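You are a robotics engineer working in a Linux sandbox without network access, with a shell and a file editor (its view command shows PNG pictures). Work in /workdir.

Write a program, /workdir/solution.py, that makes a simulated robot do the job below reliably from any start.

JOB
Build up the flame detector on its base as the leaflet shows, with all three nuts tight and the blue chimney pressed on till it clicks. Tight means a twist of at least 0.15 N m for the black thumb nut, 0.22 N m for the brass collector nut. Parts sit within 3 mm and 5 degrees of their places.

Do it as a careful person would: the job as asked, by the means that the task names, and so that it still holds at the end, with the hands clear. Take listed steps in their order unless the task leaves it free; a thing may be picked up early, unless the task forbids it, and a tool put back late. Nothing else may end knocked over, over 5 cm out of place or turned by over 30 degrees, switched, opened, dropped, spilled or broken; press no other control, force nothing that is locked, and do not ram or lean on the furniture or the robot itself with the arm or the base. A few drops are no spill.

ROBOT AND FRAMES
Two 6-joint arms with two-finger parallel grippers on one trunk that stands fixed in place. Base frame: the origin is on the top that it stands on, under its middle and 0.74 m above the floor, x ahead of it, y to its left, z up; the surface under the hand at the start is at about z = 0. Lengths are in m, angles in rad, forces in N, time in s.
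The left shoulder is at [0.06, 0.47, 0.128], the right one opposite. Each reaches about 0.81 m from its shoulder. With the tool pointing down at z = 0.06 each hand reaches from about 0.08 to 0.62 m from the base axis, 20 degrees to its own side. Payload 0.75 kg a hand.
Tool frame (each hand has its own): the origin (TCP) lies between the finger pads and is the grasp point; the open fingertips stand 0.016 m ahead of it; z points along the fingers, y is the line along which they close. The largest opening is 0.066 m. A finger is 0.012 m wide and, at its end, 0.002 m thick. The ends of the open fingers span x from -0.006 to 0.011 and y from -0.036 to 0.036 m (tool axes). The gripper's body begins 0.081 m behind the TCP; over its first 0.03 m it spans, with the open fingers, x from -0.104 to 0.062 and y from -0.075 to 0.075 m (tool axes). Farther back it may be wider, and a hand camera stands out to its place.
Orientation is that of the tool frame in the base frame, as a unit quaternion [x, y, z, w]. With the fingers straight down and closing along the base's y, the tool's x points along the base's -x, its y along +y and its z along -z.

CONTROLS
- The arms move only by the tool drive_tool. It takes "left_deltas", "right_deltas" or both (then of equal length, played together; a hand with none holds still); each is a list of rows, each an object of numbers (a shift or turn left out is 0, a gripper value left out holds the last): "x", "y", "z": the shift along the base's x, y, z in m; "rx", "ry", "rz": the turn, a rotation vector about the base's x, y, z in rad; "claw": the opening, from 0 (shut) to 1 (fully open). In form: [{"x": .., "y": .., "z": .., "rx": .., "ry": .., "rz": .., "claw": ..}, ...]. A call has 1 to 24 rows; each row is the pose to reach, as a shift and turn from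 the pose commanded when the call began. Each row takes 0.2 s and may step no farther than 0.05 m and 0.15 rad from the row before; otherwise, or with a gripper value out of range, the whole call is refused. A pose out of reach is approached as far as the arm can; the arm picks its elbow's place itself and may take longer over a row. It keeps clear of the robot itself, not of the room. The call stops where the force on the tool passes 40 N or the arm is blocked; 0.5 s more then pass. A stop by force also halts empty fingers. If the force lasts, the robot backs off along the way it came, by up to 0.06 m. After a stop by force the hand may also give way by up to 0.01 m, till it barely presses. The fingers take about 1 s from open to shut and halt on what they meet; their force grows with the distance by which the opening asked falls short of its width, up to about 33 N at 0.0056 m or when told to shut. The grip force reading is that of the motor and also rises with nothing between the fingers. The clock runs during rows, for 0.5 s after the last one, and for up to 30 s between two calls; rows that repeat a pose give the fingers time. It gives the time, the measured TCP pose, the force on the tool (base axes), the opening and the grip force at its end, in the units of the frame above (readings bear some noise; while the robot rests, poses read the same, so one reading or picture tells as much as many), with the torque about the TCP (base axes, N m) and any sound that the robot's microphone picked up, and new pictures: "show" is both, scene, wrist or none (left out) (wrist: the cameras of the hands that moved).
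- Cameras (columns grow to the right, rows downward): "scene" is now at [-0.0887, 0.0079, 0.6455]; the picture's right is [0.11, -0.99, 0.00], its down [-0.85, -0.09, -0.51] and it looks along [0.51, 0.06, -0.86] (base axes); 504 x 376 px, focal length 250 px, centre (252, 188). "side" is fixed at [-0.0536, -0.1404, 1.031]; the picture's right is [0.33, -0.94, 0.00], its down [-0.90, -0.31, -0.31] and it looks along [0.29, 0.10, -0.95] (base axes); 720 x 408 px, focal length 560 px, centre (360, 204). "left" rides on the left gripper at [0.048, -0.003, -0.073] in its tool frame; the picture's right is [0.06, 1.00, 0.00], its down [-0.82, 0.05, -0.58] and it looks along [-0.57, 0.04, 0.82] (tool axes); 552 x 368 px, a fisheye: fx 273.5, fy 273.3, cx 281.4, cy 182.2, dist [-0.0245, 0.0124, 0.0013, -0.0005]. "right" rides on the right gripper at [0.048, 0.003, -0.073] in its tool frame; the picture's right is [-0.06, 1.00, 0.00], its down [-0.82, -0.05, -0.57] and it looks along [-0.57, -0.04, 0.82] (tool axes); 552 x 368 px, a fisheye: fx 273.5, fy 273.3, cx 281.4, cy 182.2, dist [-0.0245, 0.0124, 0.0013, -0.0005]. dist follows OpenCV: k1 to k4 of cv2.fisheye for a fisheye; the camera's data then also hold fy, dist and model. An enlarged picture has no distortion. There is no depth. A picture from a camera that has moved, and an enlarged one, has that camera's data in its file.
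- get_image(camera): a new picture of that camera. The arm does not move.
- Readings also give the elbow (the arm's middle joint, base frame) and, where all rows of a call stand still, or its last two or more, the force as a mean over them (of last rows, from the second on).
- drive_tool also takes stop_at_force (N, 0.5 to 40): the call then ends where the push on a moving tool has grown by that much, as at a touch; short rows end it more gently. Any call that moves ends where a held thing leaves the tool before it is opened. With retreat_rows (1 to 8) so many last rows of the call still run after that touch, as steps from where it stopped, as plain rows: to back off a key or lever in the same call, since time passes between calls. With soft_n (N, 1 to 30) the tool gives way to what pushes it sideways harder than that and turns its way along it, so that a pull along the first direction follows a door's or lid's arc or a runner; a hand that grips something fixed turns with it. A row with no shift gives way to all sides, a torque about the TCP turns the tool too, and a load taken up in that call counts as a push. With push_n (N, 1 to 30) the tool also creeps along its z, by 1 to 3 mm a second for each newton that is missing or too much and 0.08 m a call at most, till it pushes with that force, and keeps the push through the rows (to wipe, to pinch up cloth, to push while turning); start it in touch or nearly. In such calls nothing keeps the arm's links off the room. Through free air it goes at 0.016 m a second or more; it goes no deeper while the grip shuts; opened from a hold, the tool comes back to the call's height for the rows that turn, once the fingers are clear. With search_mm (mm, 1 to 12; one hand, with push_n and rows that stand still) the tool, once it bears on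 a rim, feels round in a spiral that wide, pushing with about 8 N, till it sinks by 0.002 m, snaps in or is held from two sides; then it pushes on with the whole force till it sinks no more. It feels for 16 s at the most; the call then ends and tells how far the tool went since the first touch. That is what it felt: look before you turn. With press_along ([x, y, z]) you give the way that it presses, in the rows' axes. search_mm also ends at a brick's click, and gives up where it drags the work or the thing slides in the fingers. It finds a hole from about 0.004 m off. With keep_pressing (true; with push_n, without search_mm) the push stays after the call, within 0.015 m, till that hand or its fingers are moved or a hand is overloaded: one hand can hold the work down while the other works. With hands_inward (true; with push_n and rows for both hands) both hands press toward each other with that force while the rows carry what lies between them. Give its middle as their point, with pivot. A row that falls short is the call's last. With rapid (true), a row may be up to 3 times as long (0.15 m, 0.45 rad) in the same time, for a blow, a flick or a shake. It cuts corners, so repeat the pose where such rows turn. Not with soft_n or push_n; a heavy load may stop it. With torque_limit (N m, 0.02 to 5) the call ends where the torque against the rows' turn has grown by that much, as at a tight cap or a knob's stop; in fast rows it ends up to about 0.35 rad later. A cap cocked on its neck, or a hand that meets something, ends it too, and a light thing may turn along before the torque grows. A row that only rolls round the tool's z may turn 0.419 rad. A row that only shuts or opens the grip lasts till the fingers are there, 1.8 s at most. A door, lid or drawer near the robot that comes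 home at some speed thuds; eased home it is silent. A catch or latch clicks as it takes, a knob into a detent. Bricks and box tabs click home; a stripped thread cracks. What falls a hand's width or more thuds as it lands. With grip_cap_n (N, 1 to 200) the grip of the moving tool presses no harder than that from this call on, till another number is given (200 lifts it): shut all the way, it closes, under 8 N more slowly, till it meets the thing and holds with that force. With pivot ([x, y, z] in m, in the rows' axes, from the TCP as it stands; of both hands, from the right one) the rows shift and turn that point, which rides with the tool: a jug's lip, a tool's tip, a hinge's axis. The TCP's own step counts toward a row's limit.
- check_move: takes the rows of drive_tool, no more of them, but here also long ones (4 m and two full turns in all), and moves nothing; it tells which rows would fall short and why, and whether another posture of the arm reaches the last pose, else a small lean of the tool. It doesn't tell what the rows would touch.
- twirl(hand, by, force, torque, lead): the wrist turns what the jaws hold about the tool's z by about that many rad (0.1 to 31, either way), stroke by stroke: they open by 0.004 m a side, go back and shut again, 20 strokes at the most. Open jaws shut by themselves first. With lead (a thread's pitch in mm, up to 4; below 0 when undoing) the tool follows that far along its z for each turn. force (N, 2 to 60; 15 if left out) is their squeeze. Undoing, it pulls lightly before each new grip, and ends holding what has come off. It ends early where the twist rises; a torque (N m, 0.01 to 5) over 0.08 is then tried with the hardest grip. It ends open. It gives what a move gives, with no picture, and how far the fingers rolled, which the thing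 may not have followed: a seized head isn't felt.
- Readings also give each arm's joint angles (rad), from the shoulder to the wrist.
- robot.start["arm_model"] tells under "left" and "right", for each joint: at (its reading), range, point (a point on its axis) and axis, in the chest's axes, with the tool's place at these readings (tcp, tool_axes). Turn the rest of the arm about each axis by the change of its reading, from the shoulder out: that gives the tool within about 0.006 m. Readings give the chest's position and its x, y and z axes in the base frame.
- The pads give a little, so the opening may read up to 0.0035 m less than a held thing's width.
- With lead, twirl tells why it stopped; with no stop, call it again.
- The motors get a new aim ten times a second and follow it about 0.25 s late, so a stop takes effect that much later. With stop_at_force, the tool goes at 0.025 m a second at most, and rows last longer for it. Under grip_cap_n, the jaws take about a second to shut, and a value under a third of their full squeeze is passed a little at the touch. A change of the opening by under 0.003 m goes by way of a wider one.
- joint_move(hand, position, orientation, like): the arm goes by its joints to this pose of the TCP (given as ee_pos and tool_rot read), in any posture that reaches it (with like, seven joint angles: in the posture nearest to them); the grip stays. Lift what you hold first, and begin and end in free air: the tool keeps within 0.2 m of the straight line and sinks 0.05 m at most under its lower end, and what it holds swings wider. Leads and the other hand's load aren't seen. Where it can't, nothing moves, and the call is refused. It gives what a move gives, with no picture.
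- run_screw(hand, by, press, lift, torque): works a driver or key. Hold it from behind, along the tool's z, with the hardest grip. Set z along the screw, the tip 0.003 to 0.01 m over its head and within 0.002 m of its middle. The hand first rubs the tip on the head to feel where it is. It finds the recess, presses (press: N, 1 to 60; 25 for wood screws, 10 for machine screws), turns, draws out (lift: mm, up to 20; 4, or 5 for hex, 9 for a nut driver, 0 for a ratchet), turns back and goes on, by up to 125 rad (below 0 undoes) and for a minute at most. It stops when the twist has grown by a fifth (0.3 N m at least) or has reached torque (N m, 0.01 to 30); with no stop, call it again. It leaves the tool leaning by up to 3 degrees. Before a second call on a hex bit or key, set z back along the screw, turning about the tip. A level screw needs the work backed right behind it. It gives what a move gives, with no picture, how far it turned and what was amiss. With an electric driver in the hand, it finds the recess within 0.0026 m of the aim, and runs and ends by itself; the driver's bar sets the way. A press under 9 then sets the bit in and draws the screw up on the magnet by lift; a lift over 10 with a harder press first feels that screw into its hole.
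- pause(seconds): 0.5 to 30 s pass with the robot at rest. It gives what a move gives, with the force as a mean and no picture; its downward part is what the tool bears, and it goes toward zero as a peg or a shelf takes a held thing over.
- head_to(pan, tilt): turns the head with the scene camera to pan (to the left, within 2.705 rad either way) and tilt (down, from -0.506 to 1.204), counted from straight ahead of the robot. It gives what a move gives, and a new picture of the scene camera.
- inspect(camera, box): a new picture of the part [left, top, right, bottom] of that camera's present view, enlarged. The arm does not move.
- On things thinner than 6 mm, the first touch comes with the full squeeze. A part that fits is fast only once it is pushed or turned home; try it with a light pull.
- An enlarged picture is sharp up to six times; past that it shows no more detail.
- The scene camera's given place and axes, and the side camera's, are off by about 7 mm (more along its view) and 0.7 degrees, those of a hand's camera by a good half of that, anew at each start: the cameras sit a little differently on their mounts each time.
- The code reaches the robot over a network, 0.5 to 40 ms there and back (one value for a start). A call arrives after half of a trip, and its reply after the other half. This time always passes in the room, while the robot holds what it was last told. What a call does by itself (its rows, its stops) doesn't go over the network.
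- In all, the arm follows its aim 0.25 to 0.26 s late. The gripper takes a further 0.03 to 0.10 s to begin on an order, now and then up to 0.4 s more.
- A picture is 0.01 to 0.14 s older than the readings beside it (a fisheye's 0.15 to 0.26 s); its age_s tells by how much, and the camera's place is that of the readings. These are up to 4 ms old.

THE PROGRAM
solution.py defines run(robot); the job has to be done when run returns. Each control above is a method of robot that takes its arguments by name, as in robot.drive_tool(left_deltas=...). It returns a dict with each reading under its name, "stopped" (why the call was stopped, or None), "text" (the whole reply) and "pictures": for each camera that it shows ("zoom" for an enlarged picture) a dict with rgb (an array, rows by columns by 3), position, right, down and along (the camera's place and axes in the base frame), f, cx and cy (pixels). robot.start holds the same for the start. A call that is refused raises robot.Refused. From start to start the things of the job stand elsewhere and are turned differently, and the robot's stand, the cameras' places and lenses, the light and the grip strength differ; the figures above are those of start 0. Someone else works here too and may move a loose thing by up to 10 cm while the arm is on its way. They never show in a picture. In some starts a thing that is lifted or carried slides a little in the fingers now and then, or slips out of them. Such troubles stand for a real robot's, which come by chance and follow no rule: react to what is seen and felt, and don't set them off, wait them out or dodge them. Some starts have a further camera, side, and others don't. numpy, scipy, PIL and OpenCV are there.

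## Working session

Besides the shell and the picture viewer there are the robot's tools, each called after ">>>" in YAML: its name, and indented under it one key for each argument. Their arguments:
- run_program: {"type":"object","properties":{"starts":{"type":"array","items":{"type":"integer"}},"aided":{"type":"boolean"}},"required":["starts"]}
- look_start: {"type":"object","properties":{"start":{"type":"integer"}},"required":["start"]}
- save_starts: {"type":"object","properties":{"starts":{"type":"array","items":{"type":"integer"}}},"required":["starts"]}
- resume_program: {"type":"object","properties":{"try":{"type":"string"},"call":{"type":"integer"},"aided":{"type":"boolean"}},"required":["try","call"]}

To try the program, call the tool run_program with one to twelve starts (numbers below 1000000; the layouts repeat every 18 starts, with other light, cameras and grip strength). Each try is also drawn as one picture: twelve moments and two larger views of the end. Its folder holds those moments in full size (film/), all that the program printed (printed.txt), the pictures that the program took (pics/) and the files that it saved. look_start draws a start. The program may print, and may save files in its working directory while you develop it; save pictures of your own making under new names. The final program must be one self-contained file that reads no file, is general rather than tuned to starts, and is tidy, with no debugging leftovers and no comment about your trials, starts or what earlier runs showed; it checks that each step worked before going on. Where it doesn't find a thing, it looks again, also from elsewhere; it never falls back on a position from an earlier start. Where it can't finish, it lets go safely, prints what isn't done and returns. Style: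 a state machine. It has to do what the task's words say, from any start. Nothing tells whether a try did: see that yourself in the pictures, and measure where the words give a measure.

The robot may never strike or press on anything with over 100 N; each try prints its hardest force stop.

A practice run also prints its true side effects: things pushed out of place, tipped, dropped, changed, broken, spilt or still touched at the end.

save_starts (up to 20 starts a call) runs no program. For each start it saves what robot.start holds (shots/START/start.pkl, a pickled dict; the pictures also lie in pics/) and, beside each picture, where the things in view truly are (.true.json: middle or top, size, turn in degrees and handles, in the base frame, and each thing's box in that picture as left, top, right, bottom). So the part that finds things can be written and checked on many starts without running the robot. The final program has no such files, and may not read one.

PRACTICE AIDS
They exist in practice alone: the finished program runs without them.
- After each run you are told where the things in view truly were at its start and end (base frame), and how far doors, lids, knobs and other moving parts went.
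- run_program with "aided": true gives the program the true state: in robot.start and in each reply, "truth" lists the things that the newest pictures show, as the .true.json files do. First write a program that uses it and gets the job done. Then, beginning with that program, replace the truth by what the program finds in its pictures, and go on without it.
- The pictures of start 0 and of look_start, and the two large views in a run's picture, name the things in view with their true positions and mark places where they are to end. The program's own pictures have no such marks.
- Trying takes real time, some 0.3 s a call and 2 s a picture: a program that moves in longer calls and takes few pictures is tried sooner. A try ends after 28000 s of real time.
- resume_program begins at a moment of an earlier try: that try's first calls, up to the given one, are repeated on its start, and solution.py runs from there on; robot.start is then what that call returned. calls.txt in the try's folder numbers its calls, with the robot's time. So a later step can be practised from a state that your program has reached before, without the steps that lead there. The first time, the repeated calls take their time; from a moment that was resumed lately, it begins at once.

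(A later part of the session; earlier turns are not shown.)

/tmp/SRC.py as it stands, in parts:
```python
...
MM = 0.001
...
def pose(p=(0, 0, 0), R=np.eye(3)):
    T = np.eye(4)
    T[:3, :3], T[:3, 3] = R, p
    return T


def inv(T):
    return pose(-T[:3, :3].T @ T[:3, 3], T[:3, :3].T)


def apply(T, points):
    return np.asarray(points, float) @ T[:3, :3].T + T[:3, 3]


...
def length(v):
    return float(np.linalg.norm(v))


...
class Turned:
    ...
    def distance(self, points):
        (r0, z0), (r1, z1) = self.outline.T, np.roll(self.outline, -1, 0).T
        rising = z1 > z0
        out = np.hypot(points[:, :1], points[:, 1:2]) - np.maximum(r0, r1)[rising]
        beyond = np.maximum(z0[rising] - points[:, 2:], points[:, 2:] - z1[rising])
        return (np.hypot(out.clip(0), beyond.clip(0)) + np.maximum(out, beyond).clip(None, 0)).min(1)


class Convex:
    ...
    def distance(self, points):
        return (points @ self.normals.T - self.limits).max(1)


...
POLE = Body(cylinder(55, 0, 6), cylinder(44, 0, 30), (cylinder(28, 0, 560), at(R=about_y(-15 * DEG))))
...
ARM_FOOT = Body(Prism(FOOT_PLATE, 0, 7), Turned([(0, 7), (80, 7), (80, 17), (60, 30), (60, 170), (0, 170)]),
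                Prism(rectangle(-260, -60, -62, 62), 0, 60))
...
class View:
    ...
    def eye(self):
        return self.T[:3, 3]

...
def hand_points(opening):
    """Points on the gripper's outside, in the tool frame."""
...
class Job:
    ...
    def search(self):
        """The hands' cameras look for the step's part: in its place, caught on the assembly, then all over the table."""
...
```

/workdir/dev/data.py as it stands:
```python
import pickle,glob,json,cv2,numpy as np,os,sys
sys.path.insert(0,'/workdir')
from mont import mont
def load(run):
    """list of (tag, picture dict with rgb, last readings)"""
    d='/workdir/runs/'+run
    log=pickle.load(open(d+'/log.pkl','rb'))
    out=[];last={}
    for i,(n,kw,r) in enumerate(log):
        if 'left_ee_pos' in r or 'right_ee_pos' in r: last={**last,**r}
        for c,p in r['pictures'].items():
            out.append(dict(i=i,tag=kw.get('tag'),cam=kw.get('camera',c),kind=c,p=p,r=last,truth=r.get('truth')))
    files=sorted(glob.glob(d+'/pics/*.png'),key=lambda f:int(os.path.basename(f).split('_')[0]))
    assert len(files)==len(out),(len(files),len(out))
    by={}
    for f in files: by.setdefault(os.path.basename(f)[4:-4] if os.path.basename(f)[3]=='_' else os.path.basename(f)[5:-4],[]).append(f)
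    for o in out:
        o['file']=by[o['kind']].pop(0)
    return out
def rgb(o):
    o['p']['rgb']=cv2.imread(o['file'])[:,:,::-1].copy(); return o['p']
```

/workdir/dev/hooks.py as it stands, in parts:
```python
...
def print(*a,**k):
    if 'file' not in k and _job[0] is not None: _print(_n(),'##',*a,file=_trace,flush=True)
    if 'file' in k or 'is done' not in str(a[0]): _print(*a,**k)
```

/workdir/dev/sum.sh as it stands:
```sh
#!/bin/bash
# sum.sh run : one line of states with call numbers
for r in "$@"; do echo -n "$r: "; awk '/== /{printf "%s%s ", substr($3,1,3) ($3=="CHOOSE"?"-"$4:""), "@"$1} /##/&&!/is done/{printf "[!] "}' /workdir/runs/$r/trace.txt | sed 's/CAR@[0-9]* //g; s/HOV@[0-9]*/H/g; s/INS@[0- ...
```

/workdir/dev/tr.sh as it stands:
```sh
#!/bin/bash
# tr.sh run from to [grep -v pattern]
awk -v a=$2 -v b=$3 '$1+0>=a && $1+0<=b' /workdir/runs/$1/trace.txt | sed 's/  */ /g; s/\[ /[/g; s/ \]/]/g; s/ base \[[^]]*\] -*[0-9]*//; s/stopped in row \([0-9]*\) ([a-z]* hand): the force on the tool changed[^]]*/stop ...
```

View /workdir/start0/pics/000_scene.png

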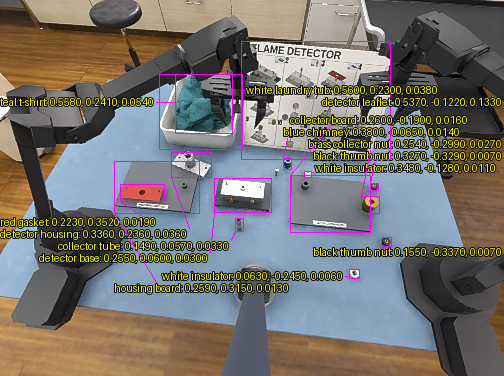

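```bash
cd /workdir && dev/sum.sh 014_start25 014_start27 014_start32 014_start34; cat dev/h.py; cat runs/014_start25/printed.txt | head -40
```

```text
014_start25: SUR@0 CAL@12 | 0@33 P H I C | 1@68 P H I C | 2@92 P H I C | 3@123 P H I C SCR@158 C | 4@241 P [!] REC@250 SUR@252 | 4@264 P [!] REC@272 SUR@274 | 4@285 P H [!] REC@304 SUR@305 H I C SCR@346 C | 5@401 P H I C | 6@437 SEA@437 | 6@446 P [!] REC@452 SUR@454 | 6@465 SEA@465 | 6@475 P [!] REC@480 SUR@482 | 6@494 SEA@494 | 6@504 P [!] REC@506 C [!] SUR@517 | 6@529 SEA@529 | 6@538 P [!] REC@546 C | 6@552 P [!] REC@562 C [!] SUR@573 | 6@585 SEA@585 | 6@595 P [!] REC@599 C [!] SUR@610 | 6@622 SEA@622 | 6@632 P [!] REC@637 C | 6@643 [!] SUR@647 | 6@659 SEA@659 | 6@669 P [!] REC@674 SUR@676 | 6@688 SEA@688 | 6@698 P [!] REC@704 C [!] SUR@716 | 6@728 SEA@728 | 6@738 P [!] GIV@743 [!] [!] 
014_start27: SUR@0 CAL@10 | 0@31 P H I C | 1@67 P H I C | 2@94 P H I H I C | 3@143 P [!] REC@155 SUR@157 | 3@166 P H I C SCR@205 C | 4@271 P H I C SCR@308 C | 5@375 [!] SUR@380 | 5@391 P H I C | 6@431 P H I C | 7@471 SEA@471 | 7@481 P [!] REC@486 SUR@488 | 7@499 SEA@499 | 7@508 P [!] REC@515 SUR@517 | 7@526 SEA@526 | 7@539 P [!] REC@544 SUR@546 | 7@557 SEA@557 | 7@567 P [!] REC@574 SUR@576 | 7@585 SEA@585 | 7@595 P [!] REC@602 C | 7@611 P [!] REC@618 C [!] SUR@632 | 7@643 SEA@643 | 7@656 P [!] REC@664 SUR@666 | 7@675 SEA@675 | 7@688 P [!] REC@696 SUR@698 | 7@707 SEA@707 | 7@720 P [!] REC@728 C | 7@737 P [!] REC@745 SUR@747 | 7@756 SEA@756 | 7@766 P [!] REC@771 SUR@773 | 7@784 SEA@784 | 7@794 P [!] REC@802 SUR@804 | 7@813 SEA@813 | 7@823 P [!] REC@828 SUR@830 | 7@841 SEA@841 | 7@851 P [!] GIV@859 [!] [!] 
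014_start32: SUR@0 CAL@10 | 0@31 SEA@31 | 0@39 P [!] REC@45 SUR@47 | 0@58 SEA@58 | 0@68 P [!] REC@72 SUR@74 | 0@85 SEA@85 | 0@95 P [!] REC@99 SUR@101 | 0@110 SEA@110 | 0@120 P [!] REC@128 SUR@130 | 0@140 SEA@140 | 0@150 P [!] REC@154 SUR@156 | 0@167 SEA@167 | 0@177 P [!] REC@181 SUR@183 | 0@194 SEA@194 | 0@204 P [!] REC@208 SUR@210 | 0@220 SEA@220 | 0@230 [!] SUR@234 | 0@245 SEA@245 | 0@258 P [!] REC@260 SUR@262 | 0@272 SEA@272 | 0@282 P [!] REC@290 SUR@292 | 0@301 SEA@301 | 0@314 P [!] REC@316 SUR@318 | 0@328 SEA@328 | 0@341 P [!] REC@349 C [!] SUR@363 | 0@374 SEA@374 | 0@387 P [!] REC@391 C [!] GIV@404 [!] [!] 
014_start34: SUR@0 CAL@11 | 0@32 P H I C | 1@67 P H I C | 2@92 P H I C | 3@118 P H I C SCR@153 C | 4@237 P H I C SCR@273 C | 5@347 P H I C | 6@382 P H I C | 7@416 P [!] REC@427 SUR@429 | 7@440 P [!] REC@449 SUR@451 | 7@461 P [!] REC@471 SUR@473 | 7@483 P [!] REC@493 SUR@495 | 7@505 P [!] REC@513 C | 7@522 P [!] REC@533 SUR@535 | 7@546 P [!] REC@556 SUR@558 | 7@568 P [!] REC@578 SUR@580 | 7@590 P [!] REC@598 SUR@600 | 7@610 P [!] REC@620 C | 7@629 P [!] REC@640 SUR@642 | 7@653 P H I C | 8@692 P H I C SCR@730 C | 9@778 P H I PRE@806 C FIN@816 [!] [!] 
"""harness: rebuilds a Job at a state dumped by the hooks"""
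exec(open('/workdir/dev/lib.py').read())
sys.path.insert(0,'/workdir/dev')
from data import load
class Rp:
    class Refused(Exception): pass
    def __init__(s,run):
        s.run=run; s.LOG=pickle.load(open(f'/workdir/runs/{run}/log.pkl','rb')); s.FILES={(o['i'],o['kind']):o['file'] for o in load(run)}; s.i=0; s.start=s.reply(0)
        s.states=pickle.load(open(f'/workdir/runs/{run}/states.pkl','rb'))
    def reply(s,i):
        r=dict(s.LOG[i][2]); r['pictures']={c:dict(p,rgb=cv2.imread(s.FILES[i,c])[:,:,::-1].copy()) for c,p in r['pictures'].items()}; return r
    def inspect(s,camera,box):
        c=[]; i=s.i+1
        while i<len(s.LOG) and s.LOG[i][0]=='inspect':
            if s.LOG[i][1]['camera']==camera: c.append(i)
            i+=1
        s.end=max(c); return s.reply(min(c,key=lambda i:np.abs(np.array(s.LOG[i][1]['box'])-box).sum()))
    def job(s,st):
        j=Job(s); s.i=st['i']; th=lambda t:None if t is None else Thing(KINDS[t[0]],t[1].copy(),t[2]); w=j.world
        for a,d in zip(j.arms,st['arms']): a.__dict__.update(d)
        if st['side']=='right': j.arm,j.other=j.other,j.arm
        j.link,j.base,w.base,j.held,j.fast,j.tries,j.calibrated=st['link'] if st['link'].ndim==1 else apply(st['link'],st['wbase'][:3,3])-st['wbase'][:3,3],st['base'],st['wbase'],st['held'],st['fast'],st['tries'],True
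        w.fitted=[th(t) for t in st['fitted']]; w.loose=[th(t) for t in st['loose']]; j.thing=th(st['thing'])
        for t in w.loose:
            if j.thing and t.kind is j.thing.kind and np.allclose(t.T,j.thing.T): j.thing=t
        w.boards=[(HOUSING_BOARD if h else COLLECTOR_BOARD,T) for h,T in st['boards']]; w.backdrop=Backdrop(*st['backdrop']); j.scene.correction=st['corr']; return j
    def at(s,i,what):
        return min([st for st in s.states if st['what'].startswith(what) and st['i']<=i],key=lambda st:i-st['i'])
    def truth(s,name,near,i=None):
        for i in range(i or s.end,-1,-1):
            p=[t for t in s.LOG[i][2].get('truth') or [] if t['name']==name]
            if p: t=min(p,key=lambda t:length(np.array(t['centre'])-near)); return np.array(t['centre']),t['yaw'],t['tilt']
def draw(view,items,screens=()):
    im=view.rgb[:,:,::-1].copy()
    for k,(body,T) in enumerate(items):
        _,px,n=outline(view,body,T,[*screens,*items[:k],*items[k+1:]],step=5)
        if len(px)==0: continue
        off,cl=nearest_edges(view,px,n,2)
        for p,o,c in zip(px,off,cl): cv2.circle(im,(int(p[0]*16),int(p[1]*16)),12,(0,255,0) if c>0.4 and abs(o)<1 else (0,0,255),-1,cv2.LINE_AA,4)
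    return im
def sheet(ims,cols=4,size=360):
    ims=[cv2.resize(i,(size,size),interpolation=cv2.INTER_AREA) for i in ims]; ims+=[ims[0]*0]*(-len(ims)%cols)
    cv2.imwrite('/tmp/m.png',np.vstack([np.hstack(ims[i:i+cols]) for i in range(0,len(ims),cols)]))
Step 5: the black thumb nut is no longer where it was.
Step 5: the black thumb nut is no longer where it was.
Step 5: the hand's camera does not find the assembly.
Step 7: the collector tube is no longer where it was.
Step 7: the collector tube is no longer where it was.
Step 7: no hand can get at the collector tube.
The collector tube is not in its place.
Step 7: the fingers missed the collector tube.
Step 7: the fingers met something on their way to the collector tube.
The collector tube is not in its place.
Step 7: the collector tube is no longer where it was.
The collector tube is not in its place.
Step 7: the collector tube is no longer where it was.
The collector tube is not where it was seen.
Step 7: the collector tube is no longer where it was.
Step 7: the collector tube is no longer where it was.
The collector tube is not in its place.
Step 7: the collector tube is no longer where it was.
Not done: collector tube, white insulator, brass collector nut, blue chimney
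calls 749 wall 5261 cpu 472
```

```bash
cd /workdir && dev/tr.sh 014_start25 238 346 'roll|settle'; echo; dev/tr.sh 014_start27 140 175 'roll'; ls runs/014_start25/*.jpg | sed -n 1,60p | xargs -n1 basename | tr '\n' ' '
```

```text
241 placed [0.53, 0.64, (0.6, 0.58)] p [8 -47.9 47.6] tilt 0.2 yaw 0.0 TRUE [7.9 -48.9 48] yaw -36 tilt 0
241 ## Step 4 is done: the black thumb nut is in its place.
241 == CHOOSE 4 right t 741.0
241 plan 7.0 right lean 24 tool [-0.38, 0.57, -0.73] open 37 cpu 0.9
243 exam black thumb nut False 0.15 mid [157.4 -143.5 -5.6] tilt 69 moved [8.6 -5 -16.5] err [-148.6 -62.5 -22.6] tilt 0
245 exam black thumb nut True 0.45 mid [160.3 -149.3 34.3] tilt 73 moved [11.5 -10.8 23.5] err [-145.7 -68.3 17.3] tilt 0
245 == PICK 4 right t 765.8
245 plan 2.0 left lean 24 tool [0.48, -0.5, -0.72] open 37 cpu 0.8
250 exam black thumb nut False 0.10 mid [153.5 -147.4 21.7] tilt 68 moved [-6.2 1.3 0.4] err [-152.5 -66.4 4.7] tilt 0
250 ## Step 5: the black thumb nut is no longer where it was.
250 == RECOVER 4 left t 791.2
252 rise 40 went [0.2 1.4 35.3] w 45.2
252 == SURVEY 4 left t 797.7
264 parts nut [2 -3 5] 1/0 chim [7 0 0] 1/0 insu [9 -3 0] 4/0 insu [9 -6 0] 36/39 nut [-157 -58 -6] 67/0 tube [141 54 19] 30/101
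264 == CHOOSE 4 left t 813.6
264 plan 7.1 right lean 24 tool [-0.38, 0.57, -0.73] open 37 cpu 0.8
267 exam black thumb nut True 0.56 mid [156.4 -149 11.2] tilt 78 moved [7.5 -10.4 0.7] err [-149.6 -68 -5.8] tilt 0
267 == PICK 4 right t 841.0
267 plan 3.8 left lean 48 tool [0.34, -0.38, -0.86] open 37 cpu 1.0
272 exam black thumb nut False 0.11 mid [157.5 -146.6 9.5] tilt 81 moved [1.1 2.4 -1.8] err [-148.5 -65.6 -7.5] tilt 0
272 ## Step 5: the black thumb nut is no longer where it was.
272 == RECOVER 4 left t 865.9
274 rise 40 went [1.6 2.4 34.6] w 44.9
274 == SURVEY 4 left t 872.9
285 parts nut [4 -5 0] 1/0 chim [7 0 0] 0/0 insu [9 -3 0] 4/0 insu [9 -6 0] 36/39 nut [11 -2 -7] 23/0 MISSING ['collector tube']
285 == CHOOSE 4 left t 883.7
285 plan 7.4 left lean 36 tool [-0.03, -0.25, -0.97] open 37 cpu 1.1
288 exam black thumb nut True 0.68 mid [311.5 -80.2 16.7] tilt 1 moved [-5.8 2.4 7.2] err [5.5 0.8 -0.3] tilt 0
288 == PICK 4 left t 916.4
288 plan 1.0 left lean 12 tool [0.01, -0.22, -0.98] open 37 cpu 0.7
290 exam black thumb nut True 0.66 mid [311.3 -79.5 16.8] tilt 0 moved [-0.1 0.6 0.1] err [5.3 1.5 -0.2] tilt 0
295 push [0.1 0 -17.3] went [1.2 -0.1 -16.2] F [0.5 -2.2 2.8] w 37.2 TRUE [54.4 -139.1 6] yaw 246 tilt 0
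297 rise 25 went [-0.6 1.4 16.4] w 21.1
297 == CARRY 4 left t 946.8
298 in hand 0.61 held [1.2 0.1 12.4] axis [-12.2 0.8] change [-0.2 0 -0.5] [0.7 0 -0.3] w 21.1
298 == HOVER 4 left t 946.8
304 ## Step 5: the hand's camera does not find the assembly.
304 == RECOVER 4 left t 956.3
305 rise 25 went [-3 7.8 19.2] w 21.1
305 == SURVEY 4 left t 964.5
317 parts nut [2 -3 5] 1/0 chim [7 0 0] 0/0 insu [9 -3 0] 4/0 insu [9 -6 0] 36/39 nut [-114 -150 -49] 67/0 MISSING ['collector tube']
317 == CARRY 4 left t 980.7
318 in hand 0.61 held [1.1 0.1 12.3] axis [-12.3 0.5] change [0 0 0] [-0.3 0.1 0.1] w 21.1
318 == HOVER 4 left t 980.7
326 obs [0.64, 0.65, (0.57, 0.51)] p [7.9 47.1 72] tilt 2.0 yaw 29.7 change [-0.9 0 1.2] [0 -1.1 0] TRUE [8.2 48.1 72] yaw -84 tilt 1
326 == INSERT 4 left t 1013.0
331 obs [0.64, 0.73, (0.6, 0.59)] p [7.6 50.2 61.1] tilt 1.4 yaw 29.8 change [0.8 0 -1.1] [-0.2 1 0.1] TRUE [8.1 50.1 59] yaw -84 tilt 2
335 push [-0.1 0 -6.8] went [-0.7 0.1 -4.4] F [-0.6 1.4 0.3] w 20.4 ['stop7] TRUE [8.2 48.1 54] yaw -79 tilt 0
339 obs [0.65, 0.72, (0.6, 0.61)] p [7.2 48.4 55.3] tilt 0.7 yaw 29.6 change [0.8 0.1 -0.1] [-0.3 -0.3 0.1] TRUE [8.2 48.1 54] yaw -78 tilt 0
341 rise 28 went [-0.6 1.9 29.3] w 29.5
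342 == CHECK 4 left t 1059.2
346 placed [0.64, 0.67, (0.62, 0.58)] p [7.9 47.8 54.5] tilt 0.2 yaw 0.3 TRUE [8.2 48.1 54] yaw -78 tilt 0
346 == SCREW 4 left t 1059.2

140 rise 38 went [0.5 0.1 40.3] w 38.2
141 == CHECK 2 left t 414.9
143 placed [0.65, 0.69, (0.65, 0.67)] p [0.6 0.5 43.6] tilt 0.1 yaw 0.0 TRUE [-1 1 42] yaw 0 tilt 0
143 ## Step 3 is done: the detector housing is in its place.
143 == CHOOSE 3 left t 414.9
143 plan 0.2 left lean 0 tool [0.04, 0.02, -1.0] open 37 cpu 0.2
143 plan 0.2 left lean 0 tool [0.0, 0.0, -1.0] open 37 cpu 0.6
147 exam black thumb nut True 0.65 mid [82.9 -54.3 8.8] tilt 0 moved [0.6 -0.9 1.7] err [1.9 -3.3 1.8] tilt 0
147 == PICK 3 left t 435.0
147 plan 0.2 left lean 0 tool [0.0, 0.0, -1.0] open 37 cpu 0.8
149 exam black thumb nut True 0.62 mid [82.7 -53.8 9] tilt 1 moved [-0.3 0.5 0.2] err [1.7 -2.8 2] tilt 0
153 settle calls 4 miss [-1.2 1.3 -0.1] [-0.1 0.1 0.1]
154 push [0 0 -12.6] went [0.1 0 -5.3] F [-1.3 0 1.5] w 37.1 ['left hand out of reach, approached as far as the arm can: row 9 (row 9: the arm would meet'] TRUE [-124 -61 -4] yaw 195 tilt 0
155 push [0 0 -7.3] went [0.1 0.2 -0.5] F [0 0.4 1.9] w 37.1 ['left hand out of reach, approached as far as the arm can: row 3 (row 3: the arm would meet'] TRUE [-124 -61 -4] yaw 195 tilt 0
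155 ## Step 4: the fingers met something on their way to the black thumb nut.
155 == RECOVER 3 left t 467.4
157 rise 40 went [1.2 -0.1 38.4] w 44.9
157 == SURVEY 3 left t 472.4
166 parts nut [2 -3 0] 0/0 chim [3 -2 0] 1/0 insu [1 -2 0] 0/0 insu [2 -3 0] 39/40 nut [4 0 0] 3/0 nut [1 -2 0] 0/0 tube [4 -2 -1] 1/0
166 == CHOOSE 3 left t 483.4
166 plan 0.3 left lean 0 tool [0.04, 0.02, -1.0] open 37 cpu 0.2
166 plan 0.2 right lean 0 tool [0.0, -0.01, -1.0] open 37 cpu 0.6
169 exam black thumb nut True 0.68 mid [84.1 -54.1 8.3] tilt 0 moved [1.7 -0.7 1.3] err [3.1 -3.1 1.3] tilt 0
169 == PICK 3 right t 523.7
169 plan 0.2 left lean 0 tool [-0.0, 0.01, -1.0] open 37 cpu 0.6
174 exam black thumb nut True 0.55 mid [82.9 -54.6 8.7] tilt 0 moved [-1.2 -0.4 0.3] err [1.9 -3.6 1.7] tilt 0
175 settle calls 1 miss [-0.2 -0.2 -1.3] [-0.1 0 0]
0033_scene.jpg 0036_exam.jpg 0038_exam.jpg 0043_held.jpg 0048_obs.jpg 0053_obs.jpg 0061_obs.jpg 0068_placed.jpg 0070_exam.jpg 0072_exam.jpg 0077_held.jpg 0080_obs.jpg 0083_obs.jpg 0087_obs.jpg 0092_placed.jpg 0094_exam.jpg 0097_exam.jpg 0104_held.jpg 0108_obs.jpg 0111_obs.jpg 0118_obs.jpg 0123_placed.jpg 0126_exam.jpg 0128_exam.jpg 0133_held.jpg 0139_obs.jpg 0144_obs.jpg 0151_obs.jpg 0158_placed.jpg 0164_placed.jpg 0241_placed.jpg 0243_exam.jpg 0245_exam.jpg 0250_exam.jpg 0264_scene.jpg 0267_exam.jpg 0272_exam.jpg 0285_scene.jpg 0288_exam.jpg 0290_exam.jpg 0298_held.jpg 0317_scene.jpg 0318_held.jpg 0326_obs.jpg 0331_obs.jpg 0339_obs.jpg 0346_placed.jpg 0351_placed.jpg 0401_placed.jpg 0404_exam.jpg 0406_exam.jpg 0411_held.jpg 0417_obs.jpg 0423_obs.jpg 0430_obs.jpg 0437_placed.jpg 0444_placed.jpg 0446_scene.jpg 0448_exam.jpg 0452_exam.jpg 
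```

```bash
cd /workdir && sed -n '297,308p' runs/014_start25/calls.txt | cut -c1-260; python3 - <<'E'
import pickle
L=pickle.load(open('/workdir/runs/014_start25/log.pkl','rb'))
for i in range(297,306):
    n,k,r=L[i]; print(i,n,{a:(len(b) if isinstance(b,list) else b) for a,b in k.items()}, r.get('t'), r.get('left_ee_pos'), r.get('right_ee_pos'), r.get('stopped'), r.get('text','')[:200].replace('\n',' | ') if 'reach' in r.get('text','') else '')
E
```

```text
297 946.8 s drive_tool
298 947.5 s inspect
299 953.7 s drive_tool
300 956.3 s drive_tool
301 957.0 s inspect
302 958.0 s inspect
303 959.2 s inspect
304 961.1 s inspect
305 964.5 s drive_tool
306 967.6 s drive_tool
307 973.3 s drive_tool
308 979.0 s drive_tool
297 drive_tool {'left_deltas': 6} 946.8 [0.3057, -0.0793, 0.05] [0.241, -0.4477, 0.2273] None 
298 inspect {'camera': 'left', 'box': 4} None None None None 
299 drive_tool {'right_deltas': 22} 953.7 [0.3064, -0.08, 0.054] [0.1608, -0.2116, 0.1559] None 
300 drive_tool {'left_deltas': 22} 956.3 [0.3074, -0.0817, 0.161] [0.1607, -0.2119, 0.1554] None t: 956.3 | left_ee_pos: [0.3074, -0.0817, 0.161] | left_tool_rot: [0.705, 0.7, -0.079, 0.088] | left_contact_force: [-3.4, 4.9, 0.0] | left_ft_torque: [-0.14, -0.05, 0.03] | left_grip_width: 0.0211 | left_grip_fo
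301 inspect {'camera': 'left', 'box': 4} None None None None 
302 inspect {'camera': 'left', 'box': 4} None None None None 
303 inspect {'camera': 'right', 'box': 4} None None None None 
304 inspect {'camera': 'right', 'box': 4} None None None None 
305 drive_tool {'left_deltas': 6} 964.5 [0.3045, -0.0738, 0.1802] [0.1603, -0.2122, 0.1547] None 
```

```bash
cd /workdir && python3 - <<'E'
import pickle,collections,re
import numpy as np
C=pickle.load(open('/workdir/runs/015_start16/cm.pkl','rb'))
print(len(C)); 
c=collections.Counter(re.sub(r'[-\d.]+','#',x[2])[:200] for x in C)
for k,v in c.most_common(12): print(v,k)
E
cat dev/e9.py | head -60
```

```text
220
100 every row is in reach
37 right hand would fall short: row # (row #: the arm would meet the robot's body; short by # m and # rad; no clear posture reaches the last pose from here; it does with the tool turned by [#, #, #] rad 
22 right hand would fall short: row #, # (row #: the arm would meet the robot's body; short by # m and # rad; no clear posture reaches the last pose from here)
21 right hand would fall short: row #, # (row #: the arm would meet the robot's body; short by # m and # rad; no clear posture reaches the last pose from here; it does with the tool turned by [#, #, #] r
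20 right hand would fall short: row #, #, # (row #: joint # at its end (# is at the shoulder); short by # m and # rad; another posture of the arm reaches the last pose)
11 right hand would fall short: row #, #, # (row #: joint # at its end (# is at the shoulder); short by # m and # rad; no clear posture reaches the last pose from here; it does with the tool turned by [#
5 right hand would fall short: row #, #, # (row #: joint # at its end (# is at the shoulder); short by # m and # rad; no clear posture reaches the last pose from here)
2 right hand would fall short: row # (row #: the arm would meet the robot's body; short by # m and # rad; no clear posture reaches the last pose from here)
2 right hand would fall short: row # (row #: the arm would meet the robot's body; short by # m and # rad; another posture of the arm reaches the last pose)


def run(robot):
    import pickle
    j = Job(robot); j.world.base = pose([0.255, 0.06, 0.004]); j.world.backdrop = Backdrop((0,), (0.43,)); a = j.arms[1]; out = []
    j.go(a, pose([0.2, -0.3, 0.2], DOWN), 0.04)
    rng = np.random.default_rng(0); shown = 0
    for k in range(260):
        foot = k < 170
        p = np.r_[(a.shoulder[:2] if foot else [0, 0]) + level(rng.uniform(0.2, 2.3) if foot else rng.uniform(-2.2, 0.3))[:2] * rng.uniform(*((0.115, 0.2) if foot else (0.07, 0.18))), 0.022]
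        T = pose(p, rot(level(rng.uniform(0, 6.3)) * rng.uniform(0, 0.6)) @ about_z(a.outward(p) + rng.uniform(-2.5, 2.5)) @ DOWN)
        if a.leeway(a.joints(T)) < 0.08: continue
        o = a.forward(a.q)
        rows = [dict(zip(ROW_NAMES, map(float, gap(o, U)))) for U in (pose([*(p[:2] + 0.08 * unit(p[:2] - (a.shoulder[:2] if foot else 0))), 0.15], T[:3, :3]), shifted(T, 0.04 * Z), T)]
        try: r = robot.check_move(right_deltas=rows)
        except robot.Refused as e: print('REF', e); continue
        out.append((T, foot, r['text'], j.world.room(T, 0.037)))
        if shown < 2 and ('short' in r['text']) == bool(shown): shown += 1; print({k: v for k, v in r.items() if k != 'truth'})
    pickle.dump(out, open('cm.pkl', 'wb'))
```

```bash
cd /workdir && python3 - <<'E'
import pickle
L=pickle.load(open('/workdir/runs/014_start25/log.pkl','rb'))
n,k,r=L[300]
print([l for l in r['text'].split('\n') if 'reach' in l or 'stop' in l])
print({a:b for a,b in r.items() if a not in('truth','text','pictures')})
import numpy as np
for row in k['left_deltas']: print(np.round(list(row.values()),3))
import glob,collections,re
c=collections.Counter()
for f in sorted(glob.glob('/workdir/runs/01[34]_*/log.pkl')):
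    try: L=pickle.load(open(f,'rb'))
    except Exception as e: continue
    for i,(n,k,r) in enumerate(L):
        for l in r.get('text','').split('\n'):
            if 'out of reach' in l: c[(f.split('/')[3],re.sub(r'[\d.]+(, [\d.]+)*','#',l)[:150])]+=1
for k,v in c.items(): print(v,k)
E
```

```text
['left hand out of reach, approached as far as the arm can: row 4 (row 4: the arm is stretched; short by 0.019 m and 0.0 rad)']
{'stopped': None, 't': 956.3, 'left_ee_pos': [0.3074, -0.0817, 0.161], 'left_tool_rot': [0.705, 0.7, -0.079, 0.088], 'left_contact_force': [-3.4, 4.9, 0.0], 'left_ft_torque': [-0.14, -0.05, 0.03], 'left_grip_width': 0.0211, 'left_grip_force': 33.3, 'left_joint angles': [1.119, 0.941, 0.0, 0.295, 0.093, 1.684, -0.438], 'left_elbow': [0.1828, 0.2195, 0.2558], 'left hand out of reach, approached as far as the arm can': 'row 4 (row 4: the arm is stretched; short by 0.019 m and 0.0 rad)', 'right_ee_pos': [0.1607, -0.2119, 0.1554], 'right_tool_rot': [-0.575, 0.799, 0.093, 0.15], 'right_contact_force': [0.1, 0.3, 1.7], 'right_ft_torque': [-0.1, 0.02, 0.02], 'right_grip_width': 0.0659, 'right_grip_force': 0.0, 'right_joint angles': [1.204, -0.466, 0.0, 2.307, -0.01, 0.946, -0.04], 'right_elbow': [0.0301, -0.5463, 0.4229], "left joints allow a turn about the tool's z of": [2.618, -3.491], 'chest position': [-0.0, -0.0, 0.1282], 'chest axes': [[1.0, 0.0, 0.0], [0.0, 1.0, 0.0], [0.0, 0.0, 1.0]], 'head pan, tilt': [-0.002, 1.08]}
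[-0.     0.     0.027 -0.001  0.002 -0.001]
[-0.     0.     0.054 -0.001  0.002 -0.001]
[-0.     0.     0.082 -0.001  0.002 -0.001]
[-0.001  0.002  0.108 -0.     0.    -0.001]
[-0.001  0.002  0.108 -0.     0.    -0.001]
[-0.006  0.027  0.109  0.001  0.001  0.081]
[-0.012  0.053  0.109  0.002  0.     0.16 ]
[-0.019  0.08   0.108  0.002 -0.001  0.237]
[-0.025  0.106  0.108  0.001 -0.004  0.311]
[-0.031  0.133  0.108 -0.001 -0.007  0.382]
[-0.037  0.159  0.108 -0.004 -0.009  0.45 ]
[-0.043  0.186  0.108 -0.008 -0.012  0.516]
[-0.043  0.186  0.108 -0.008 -0.012  0.516]
[-0.048  0.183  0.09  -0.022 -0.003  0.522]
[-0.053  0.181  0.072 -0.036  0.006  0.53 ]
[-0.053  0.181  0.072 -0.036  0.006  0.53 ]
[-0.05   0.182  0.065 -0.027  0.     0.526]
[-0.047  0.184  0.057 -0.019 -0.005  0.522]
[-0.045  0.185  0.051 -0.012 -0.009  0.518]
[-0.043  0.186  0.047 -0.008 -0.012  0.516]
[-0.043  0.186  0.047 -0.008 -0.012  0.516]
[-0.043  0.186  0.047 -0.008 -0.012  0.516]
1 ('013_start0', 'right hand out of reach, approached as far as the arm can: row # (row #: the arm is stretched; short by # m and # rad)')
1 ('013_start7', 'left hand out of reach, approached as far as the arm can: row # (row #: the arm is stretched; short by # m and # rad)')
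1 ('014_start25', 'left hand out of reach, approached as far as the arm can: row # (row #: the arm is stretched; short by # m and # rad)')
2 ('014_start27', "left hand out of reach, approached as far as the arm can: row # (row #: the arm would meet the robot's body; short by # m and # rad)")
1 ('014_start28', 'right hand out of reach, approached as far as the arm can: row # (row #: the arm is stretched; short by # m and # rad)')
56 ('014_start34', "right hand out of reach, approached as far as the arm can: row # (row #: the arm would meet the robot's body; short by # m and # rad)")
```

```bash
cd /workdir && cat dev/lib.py | head -20; cat > /tmp/cm.py <<'E'
exec(open('/workdir/dev/lib.py').read())
import re
C=pickle.load(open('/workdir/runs/015_start16/cm.pkl','rb'))
sh=np.array([0.06,-0.47])
rows=[]
for T,foot,text,room in C:
    if 'joint' in text.split('(')[-1].split(';')[0] and 'its end' in text: continue
    bad='body' in text
    m=re.search(r'row ([\d, ]+) \(row (\d).*?short by ([\d.]+)',text)
    c=sh if foot else np.zeros(2)
    body,U=(ARM_FOOT,pose([*sh,0])) if foot else (POLE,np.eye(4))
    P=hand_points(0.037); d=body.distance(apply(inv(U)@T,P))
    rows.append((foot,bad,round(length(T[:2,3]-c)/MM),round(d.min()/MM),round(d[P[:,2]>-0.06].min()/MM),round(d[P[:,2]<-0.06].min()/MM),m.groups() if m else ''))
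for foot in (True,False):
    R=[r for r in rows if r[0]==foot]; print('foot',foot,len(R))
    for name,k in(('tcp dist',2),('min d',3),('fingers',4),('body',5)):
        print(name,'bad',sorted(r[k] for r in R if r[1])); print(name,'ok ',sorted(r[k] for r in R if not r[1]))
E
python3 /tmp/cm.py
```

```text
import glob,pickle,json,time,sys
src=''.join(open(f).read() for f in sorted(glob.glob('/workdir/src/[a-g]_*.py')))
exec(compile(src,'SRC','exec'))
open('/tmp/SRC.py','w').write(src)
import linecache; linecache.cache['SRC']=(len(src),None,src.splitlines(True),'SRC')
np.set_printoptions(precision=1,suppress=True,linewidth=250)
KINDS={k.name:k for k in (JET,GASKET,HOUSING,THUMB_NUT,INSULATOR,TUBE,BRASS_NUT,CHIMNEY)}
class Fake:
    def __init__(s,n): s.start=pickle.load(open(f'/workdir/shots/{n}/start.pkl','rb'))
def truth_of(n):
    out={}
    for f in glob.glob(f'/workdir/shots/{n}/pics/*.true.json'):
        d=json.load(open(f))
        for t in (d if isinstance(d,list) else d['things']): out[t['name'],tuple(t.get('centre',()))]=t
    return list(out.values())
def world_of(truth,arms,rng=None):
    w=World(arms); tall=[]
    for t in truth:
        c=np.array(t['centre']); R=about_z((t.get('yaw',0)+90)*DEG)
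        if t['name']=='detector base': w.base=pose([*c[:2],0.004],R)
foot True 134
tcp dist bad [115, 116, 116, 118, 121, 121, 122, 122, 125, 126, 128, 130, 131, 132, 132, 132, 134, 134, 136, 136, 136, 138, 138, 140, 142, 143, 146, 147, 147, 148, 148, 152, 152, 153, 153, 154, 155, 155, 155, 156, 157, 159, 160, 160, 162, 163, 165, 167, 171, 176, 176, 179, 181, 190, 194, 195, 197, 197]
tcp dist ok  [116, 119, 126, 132, 133, 134, 141, 143, 148, 149, 150, 151, 152, 154, 155, 155, 155, 155, 155, 157, 157, 160, 161, 161, 162, 163, 163, 164, 164, 164, 165, 166, 166, 167, 167, 167, 168, 168, 171, 172, 172, 174, 175, 175, 176, 176, 177, 179, 179, 180, 181, 182, 182, 185, 185, 187, 188, 188, 189, 189, 189, 190, 191, 191, 191, 192, 194, 194, 194, 195, 195, 195, 195, 199, 200, 200]
min d bad [-36, -36, -34, -31, -28, -26, -24, -23, -22, -22, -21, -16, -14, -13, -13, -12, -10, -9, -9, -8, -5, -3, -3, 1, 2, 2, 2, 2, 2, 2, 3, 3, 3, 3, 4, 4, 5, 5, 6, 6, 6, 7, 8, 9, 10, 11, 11, 12, 13, 14, 15, 17, 18, 21, 26, 32, 33, 35]
min d ok  [-42, -29, -27, -23, -17, -17, -13, -13, -5, -5, -3, -2, 2, 3, 6, 6, 7, 8, 9, 9, 9, 12, 13, 15, 16, 16, 18, 18, 19, 20, 20, 21, 22, 22, 24, 24, 28, 28, 28, 29, 29, 31, 31, 33, 34, 36, 36, 36, 37, 37, 38, 39, 39, 40, 41, 41, 42, 43, 43, 43, 45, 45, 47, 48, 49, 51, 53, 54, 58, 60, 60, 60, 64, 64, 72, 78]
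fingers bad [-12, -3, -1, -1, 0, 2, 3, 3, 3, 5, 5, 5, 6, 6, 7, 8, 9, 10, 10, 10, 11, 12, 13, 13, 14, 15, 15, 16, 16, 17, 17, 17, 18, 19, 19, 20, 21, 21, 22, 23, 23, 24, 24, 26, 26, 27, 27, 27, 28, 28, 30, 30, 34, 34, 35, 38, 39, 41]
fingers ok  [-4, 1, 3, 3, 6, 10, 15, 15, 16, 17, 18, 19, 20, 22, 22, 22, 24, 25, 26, 27, 29, 29, 29, 30, 30, 31, 31, 31, 31, 32, 32, 33, 34, 35, 35, 35, 36, 36, 37, 37, 37, 38, 38, 39, 39, 40, 41, 41, 41, 43, 43, 43, 44, 45, 45, 46, 46, 47, 49, 49, 50, 50, 51, 51, 51, 53, 54, 55, 58, 60, 60, 60, 64, 68, 72, 78]
body bad [-36, -36, -34, -31, -28, -26, -24, -23, -22, -22, -21, -16, -14, -13, -13, -12, -10, -9, -9, -8, -5, -3, 1, 2, 2, 2, 2, 2, 2, 3, 3, 3, 4, 4, 5, 6, 6, 7, 8, 9, 10, 10, 11, 13, 13, 13, 14, 18, 20, 21, 25, 25, 26, 26, 28, 32, 33, 35]
body ok  [-42, -29, -27, -23, -17, -17, -13, -13, -5, -5, -3, -2, 2, 3, 6, 6, 7, 8, 9, 9, 9, 12, 13, 16, 18, 18, 19, 20, 20, 21, 22, 24, 27, 28, 28, 28, 30, 31, 32, 33, 34, 36, 36, 38, 40, 41, 41, 42, 43, 43, 43, 45, 45, 47, 48, 48, 51, 52, 52, 53, 60, 60, 61, 61, 64, 64, 65, 66, 67, 71, 71, 80, 82, 83, 83, 93]
foot False 86
tcp dist bad [70, 70, 73, 74, 75, 77, 79, 79, 81, 82, 82, 84, 85, 86, 88, 88, 91, 95, 99, 99, 104, 104, 111, 117, 130, 140]
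tcp dist ok  [76, 78, 85, 85, 86, 89, 89, 90, 93, 96, 99, 100, 102, 106, 108, 108, 109, 111, 114, 118, 123, 125, 127, 128, 130, 130, 131, 131, 131, 132, 132, 133, 133, 135, 137, 139, 141, 142, 143, 143, 148, 148, 148, 152, 153, 154, 154, 155, 156, 157, 158, 161, 161, 163, 164, 165, 167, 168, 168, 170]
min d bad [-26, -26, -26, -25, -25, -24, -23, -23, -22, -21, -21, -20, -20, -19, -15, -15, -13, -12, -9, -6, -4, -4, 1, 3, 6, 12]
min d ok  [-26, -24, -22, -22, -21, -19, -17, -11, -10, -5, -1, 1, 2, 2, 3, 4, 7, 8, 10, 10, 11, 12, 17, 19, 20, 20, 21, 23, 24, 26, 28, 29, 29, 32, 33, 33, 33, 36, 38, 38, 39, 40, 41, 43, 46, 46, 50, 50, 52, 53, 54, 58, 59, 62, 65, 65, 67, 67, 69, 75]
fingers bad [-14, -13, -9, -9, -3, -1, 0, 1, 2, 2, 5, 6, 10, 12, 14, 16, 18, 20, 24, 26, 30, 33, 37, 50, 51, 58]
fingers ok  [-6, 1, 5, 9, 11, 13, 18, 26, 28, 29, 29, 32, 32, 32, 33, 33, 33, 35, 38, 40, 41, 46, 47, 47, 47, 47, 48, 50, 51, 52, 52, 53, 54, 54, 55, 57, 57, 60, 62, 65, 67, 67, 70, 70, 71, 71, 76, 77, 78, 82, 82, 84, 84, 85, 86, 86, 91, 91, 92, 94]
body bad [-26, -26, -26, -25, -25, -24, -23, -23, -22, -21, -21, -20, -20, -19, -15, -15, -13, -12, -9, -6, -4, -4, 3, 6, 27, 47]
body ok  [-26, -24, -22, -22, -21, -19, -17, -11, -10, -5, -1, 2, 2, 3, 4, 4, 7, 8, 10, 10, 11, 12, 17, 19, 20, 20, 21, 23, 24, 28, 29, 29, 32, 33, 33, 36, 38, 38, 38, 39, 40, 41, 43, 46, 46, 49, 50, 53, 58, 59, 61, 62, 65, 65, 67, 69, 73, 75, 90, 110]
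```

```bash
cd /workdir && for r in 014_start25 014_start27 014_start32; do echo $r; dev/tr.sh $r 0 2000 | awk '/SEARCH/{s=1} /SURVEY/{s=0} s&&/exam/{printf "%s:%s ", $1, $0 ~ /True/ ? "T" : "F"; for(i=1;i<=NF;i++) if($i=="True"||$i=="False") printf "%s ", $(i+1)} END{print ""}'; done; ls runs/014_start27/*.jpg | sed -n 48,60p | xargs -n1 basename | tr '\n' ' '; cat mont.py
```

```text
014_start25
448:T 0.33 452:F 0.19 477:T 0.33 480:F 0.18 506:T 0.88 540:T 0.44 542:T 0.37 554:T 0.83 557:T 0.41 597:T 0.39 599:F 0.17 634:T 0.35 637:F 0.21 645:F 0.28 647:F 0.28 671:T 0.31 674:F 0.07 700:T 0.34 704:F 0.21 740:T 0.33 743:F 0.26 
014_start27
483:T 0.36 486:F 0.05 512:T 0.69 515:F 0.06 541:T 0.36 544:F 0.01 571:T 0.70 574:F 0.05 599:T 0.70 602:F 0.05 615:T 0.32 618:F 0.03 661:T 0.31 664:F 0.03 693:T 0.35 696:F 0.09 725:T 0.34 728:F 0.07 742:T 0.63 745:F 0.09 768:T 0.37 771:F 0.03 799:T 0.35 802:F 0.06 825:T 0.37 828:F 0.01 854:F 0.35 856:T 0.53 859:F 0.08 
014_start32
41:F 0.25 43:T 0.54 45:F 0.20 70:F 0.27 72:T 0.74 99:T 0.83 123:T 0.65 128:F 0.09 152:F 0.27 154:T 0.76 179:F 0.28 181:T 0.48 206:F 0.00 208:T 0.58 232:F 0.28 234:F 0.30 260:T 0.51 286:F 0.24 288:T 0.46 290:F 0.08 316:T 0.43 343:F 0.25 345:T 0.36 349:F 0.13 391:T 0.99 
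0380_exam.jpg 0391_scene.jpg 0393_exam.jpg 0396_exam.jpg 0402_held.jpg 0410_obs.jpg 0417_obs.jpg 0424_obs.jpg 0431_placed.jpg 0435_exam.jpg 0437_exam.jpg 0444_held.jpg 0449_obs.jpg import sys,cv2,numpy as np
def mont(files,out,cols=2,scale=1.0,labels=None):
    ims=[cv2.imread(f) if isinstance(f,str) else f for f in files]
    ims=[cv2.resize(i,None,fx=scale,fy=scale,interpolation=cv2.INTER_CUBIC if scale>1 else cv2.INTER_AREA) for i in ims]
    h=max(i.shape[0] for i in ims);w=max(i.shape[1] for i in ims)
    R=(len(ims)+cols-1)//cols
    o=np.zeros((R*h,cols*w,3),np.uint8)
    for k,i in enumerate(ims):
        if labels is not None: l=labels[k]
        else: l=files[k].split('/')[-1][:-4] if isinstance(files[k],str) else ''
        i=np.ascontiguousarray(i)
        cv2.putText(i,l,(3,13),cv2.FONT_HERSHEY_SIMPLEX,0.45,(0,255,255),1)
        o[k//cols*h:k//cols*h+i.shape[0],k%cols*w:k%cols*w+i.shape[1]]=i
    cv2.imwrite(out,o)
if __name__=='__main__':
    mont(sys.argv[4:],sys.argv[1],int(sys.argv[2]),float(sys.argv[3]))
```

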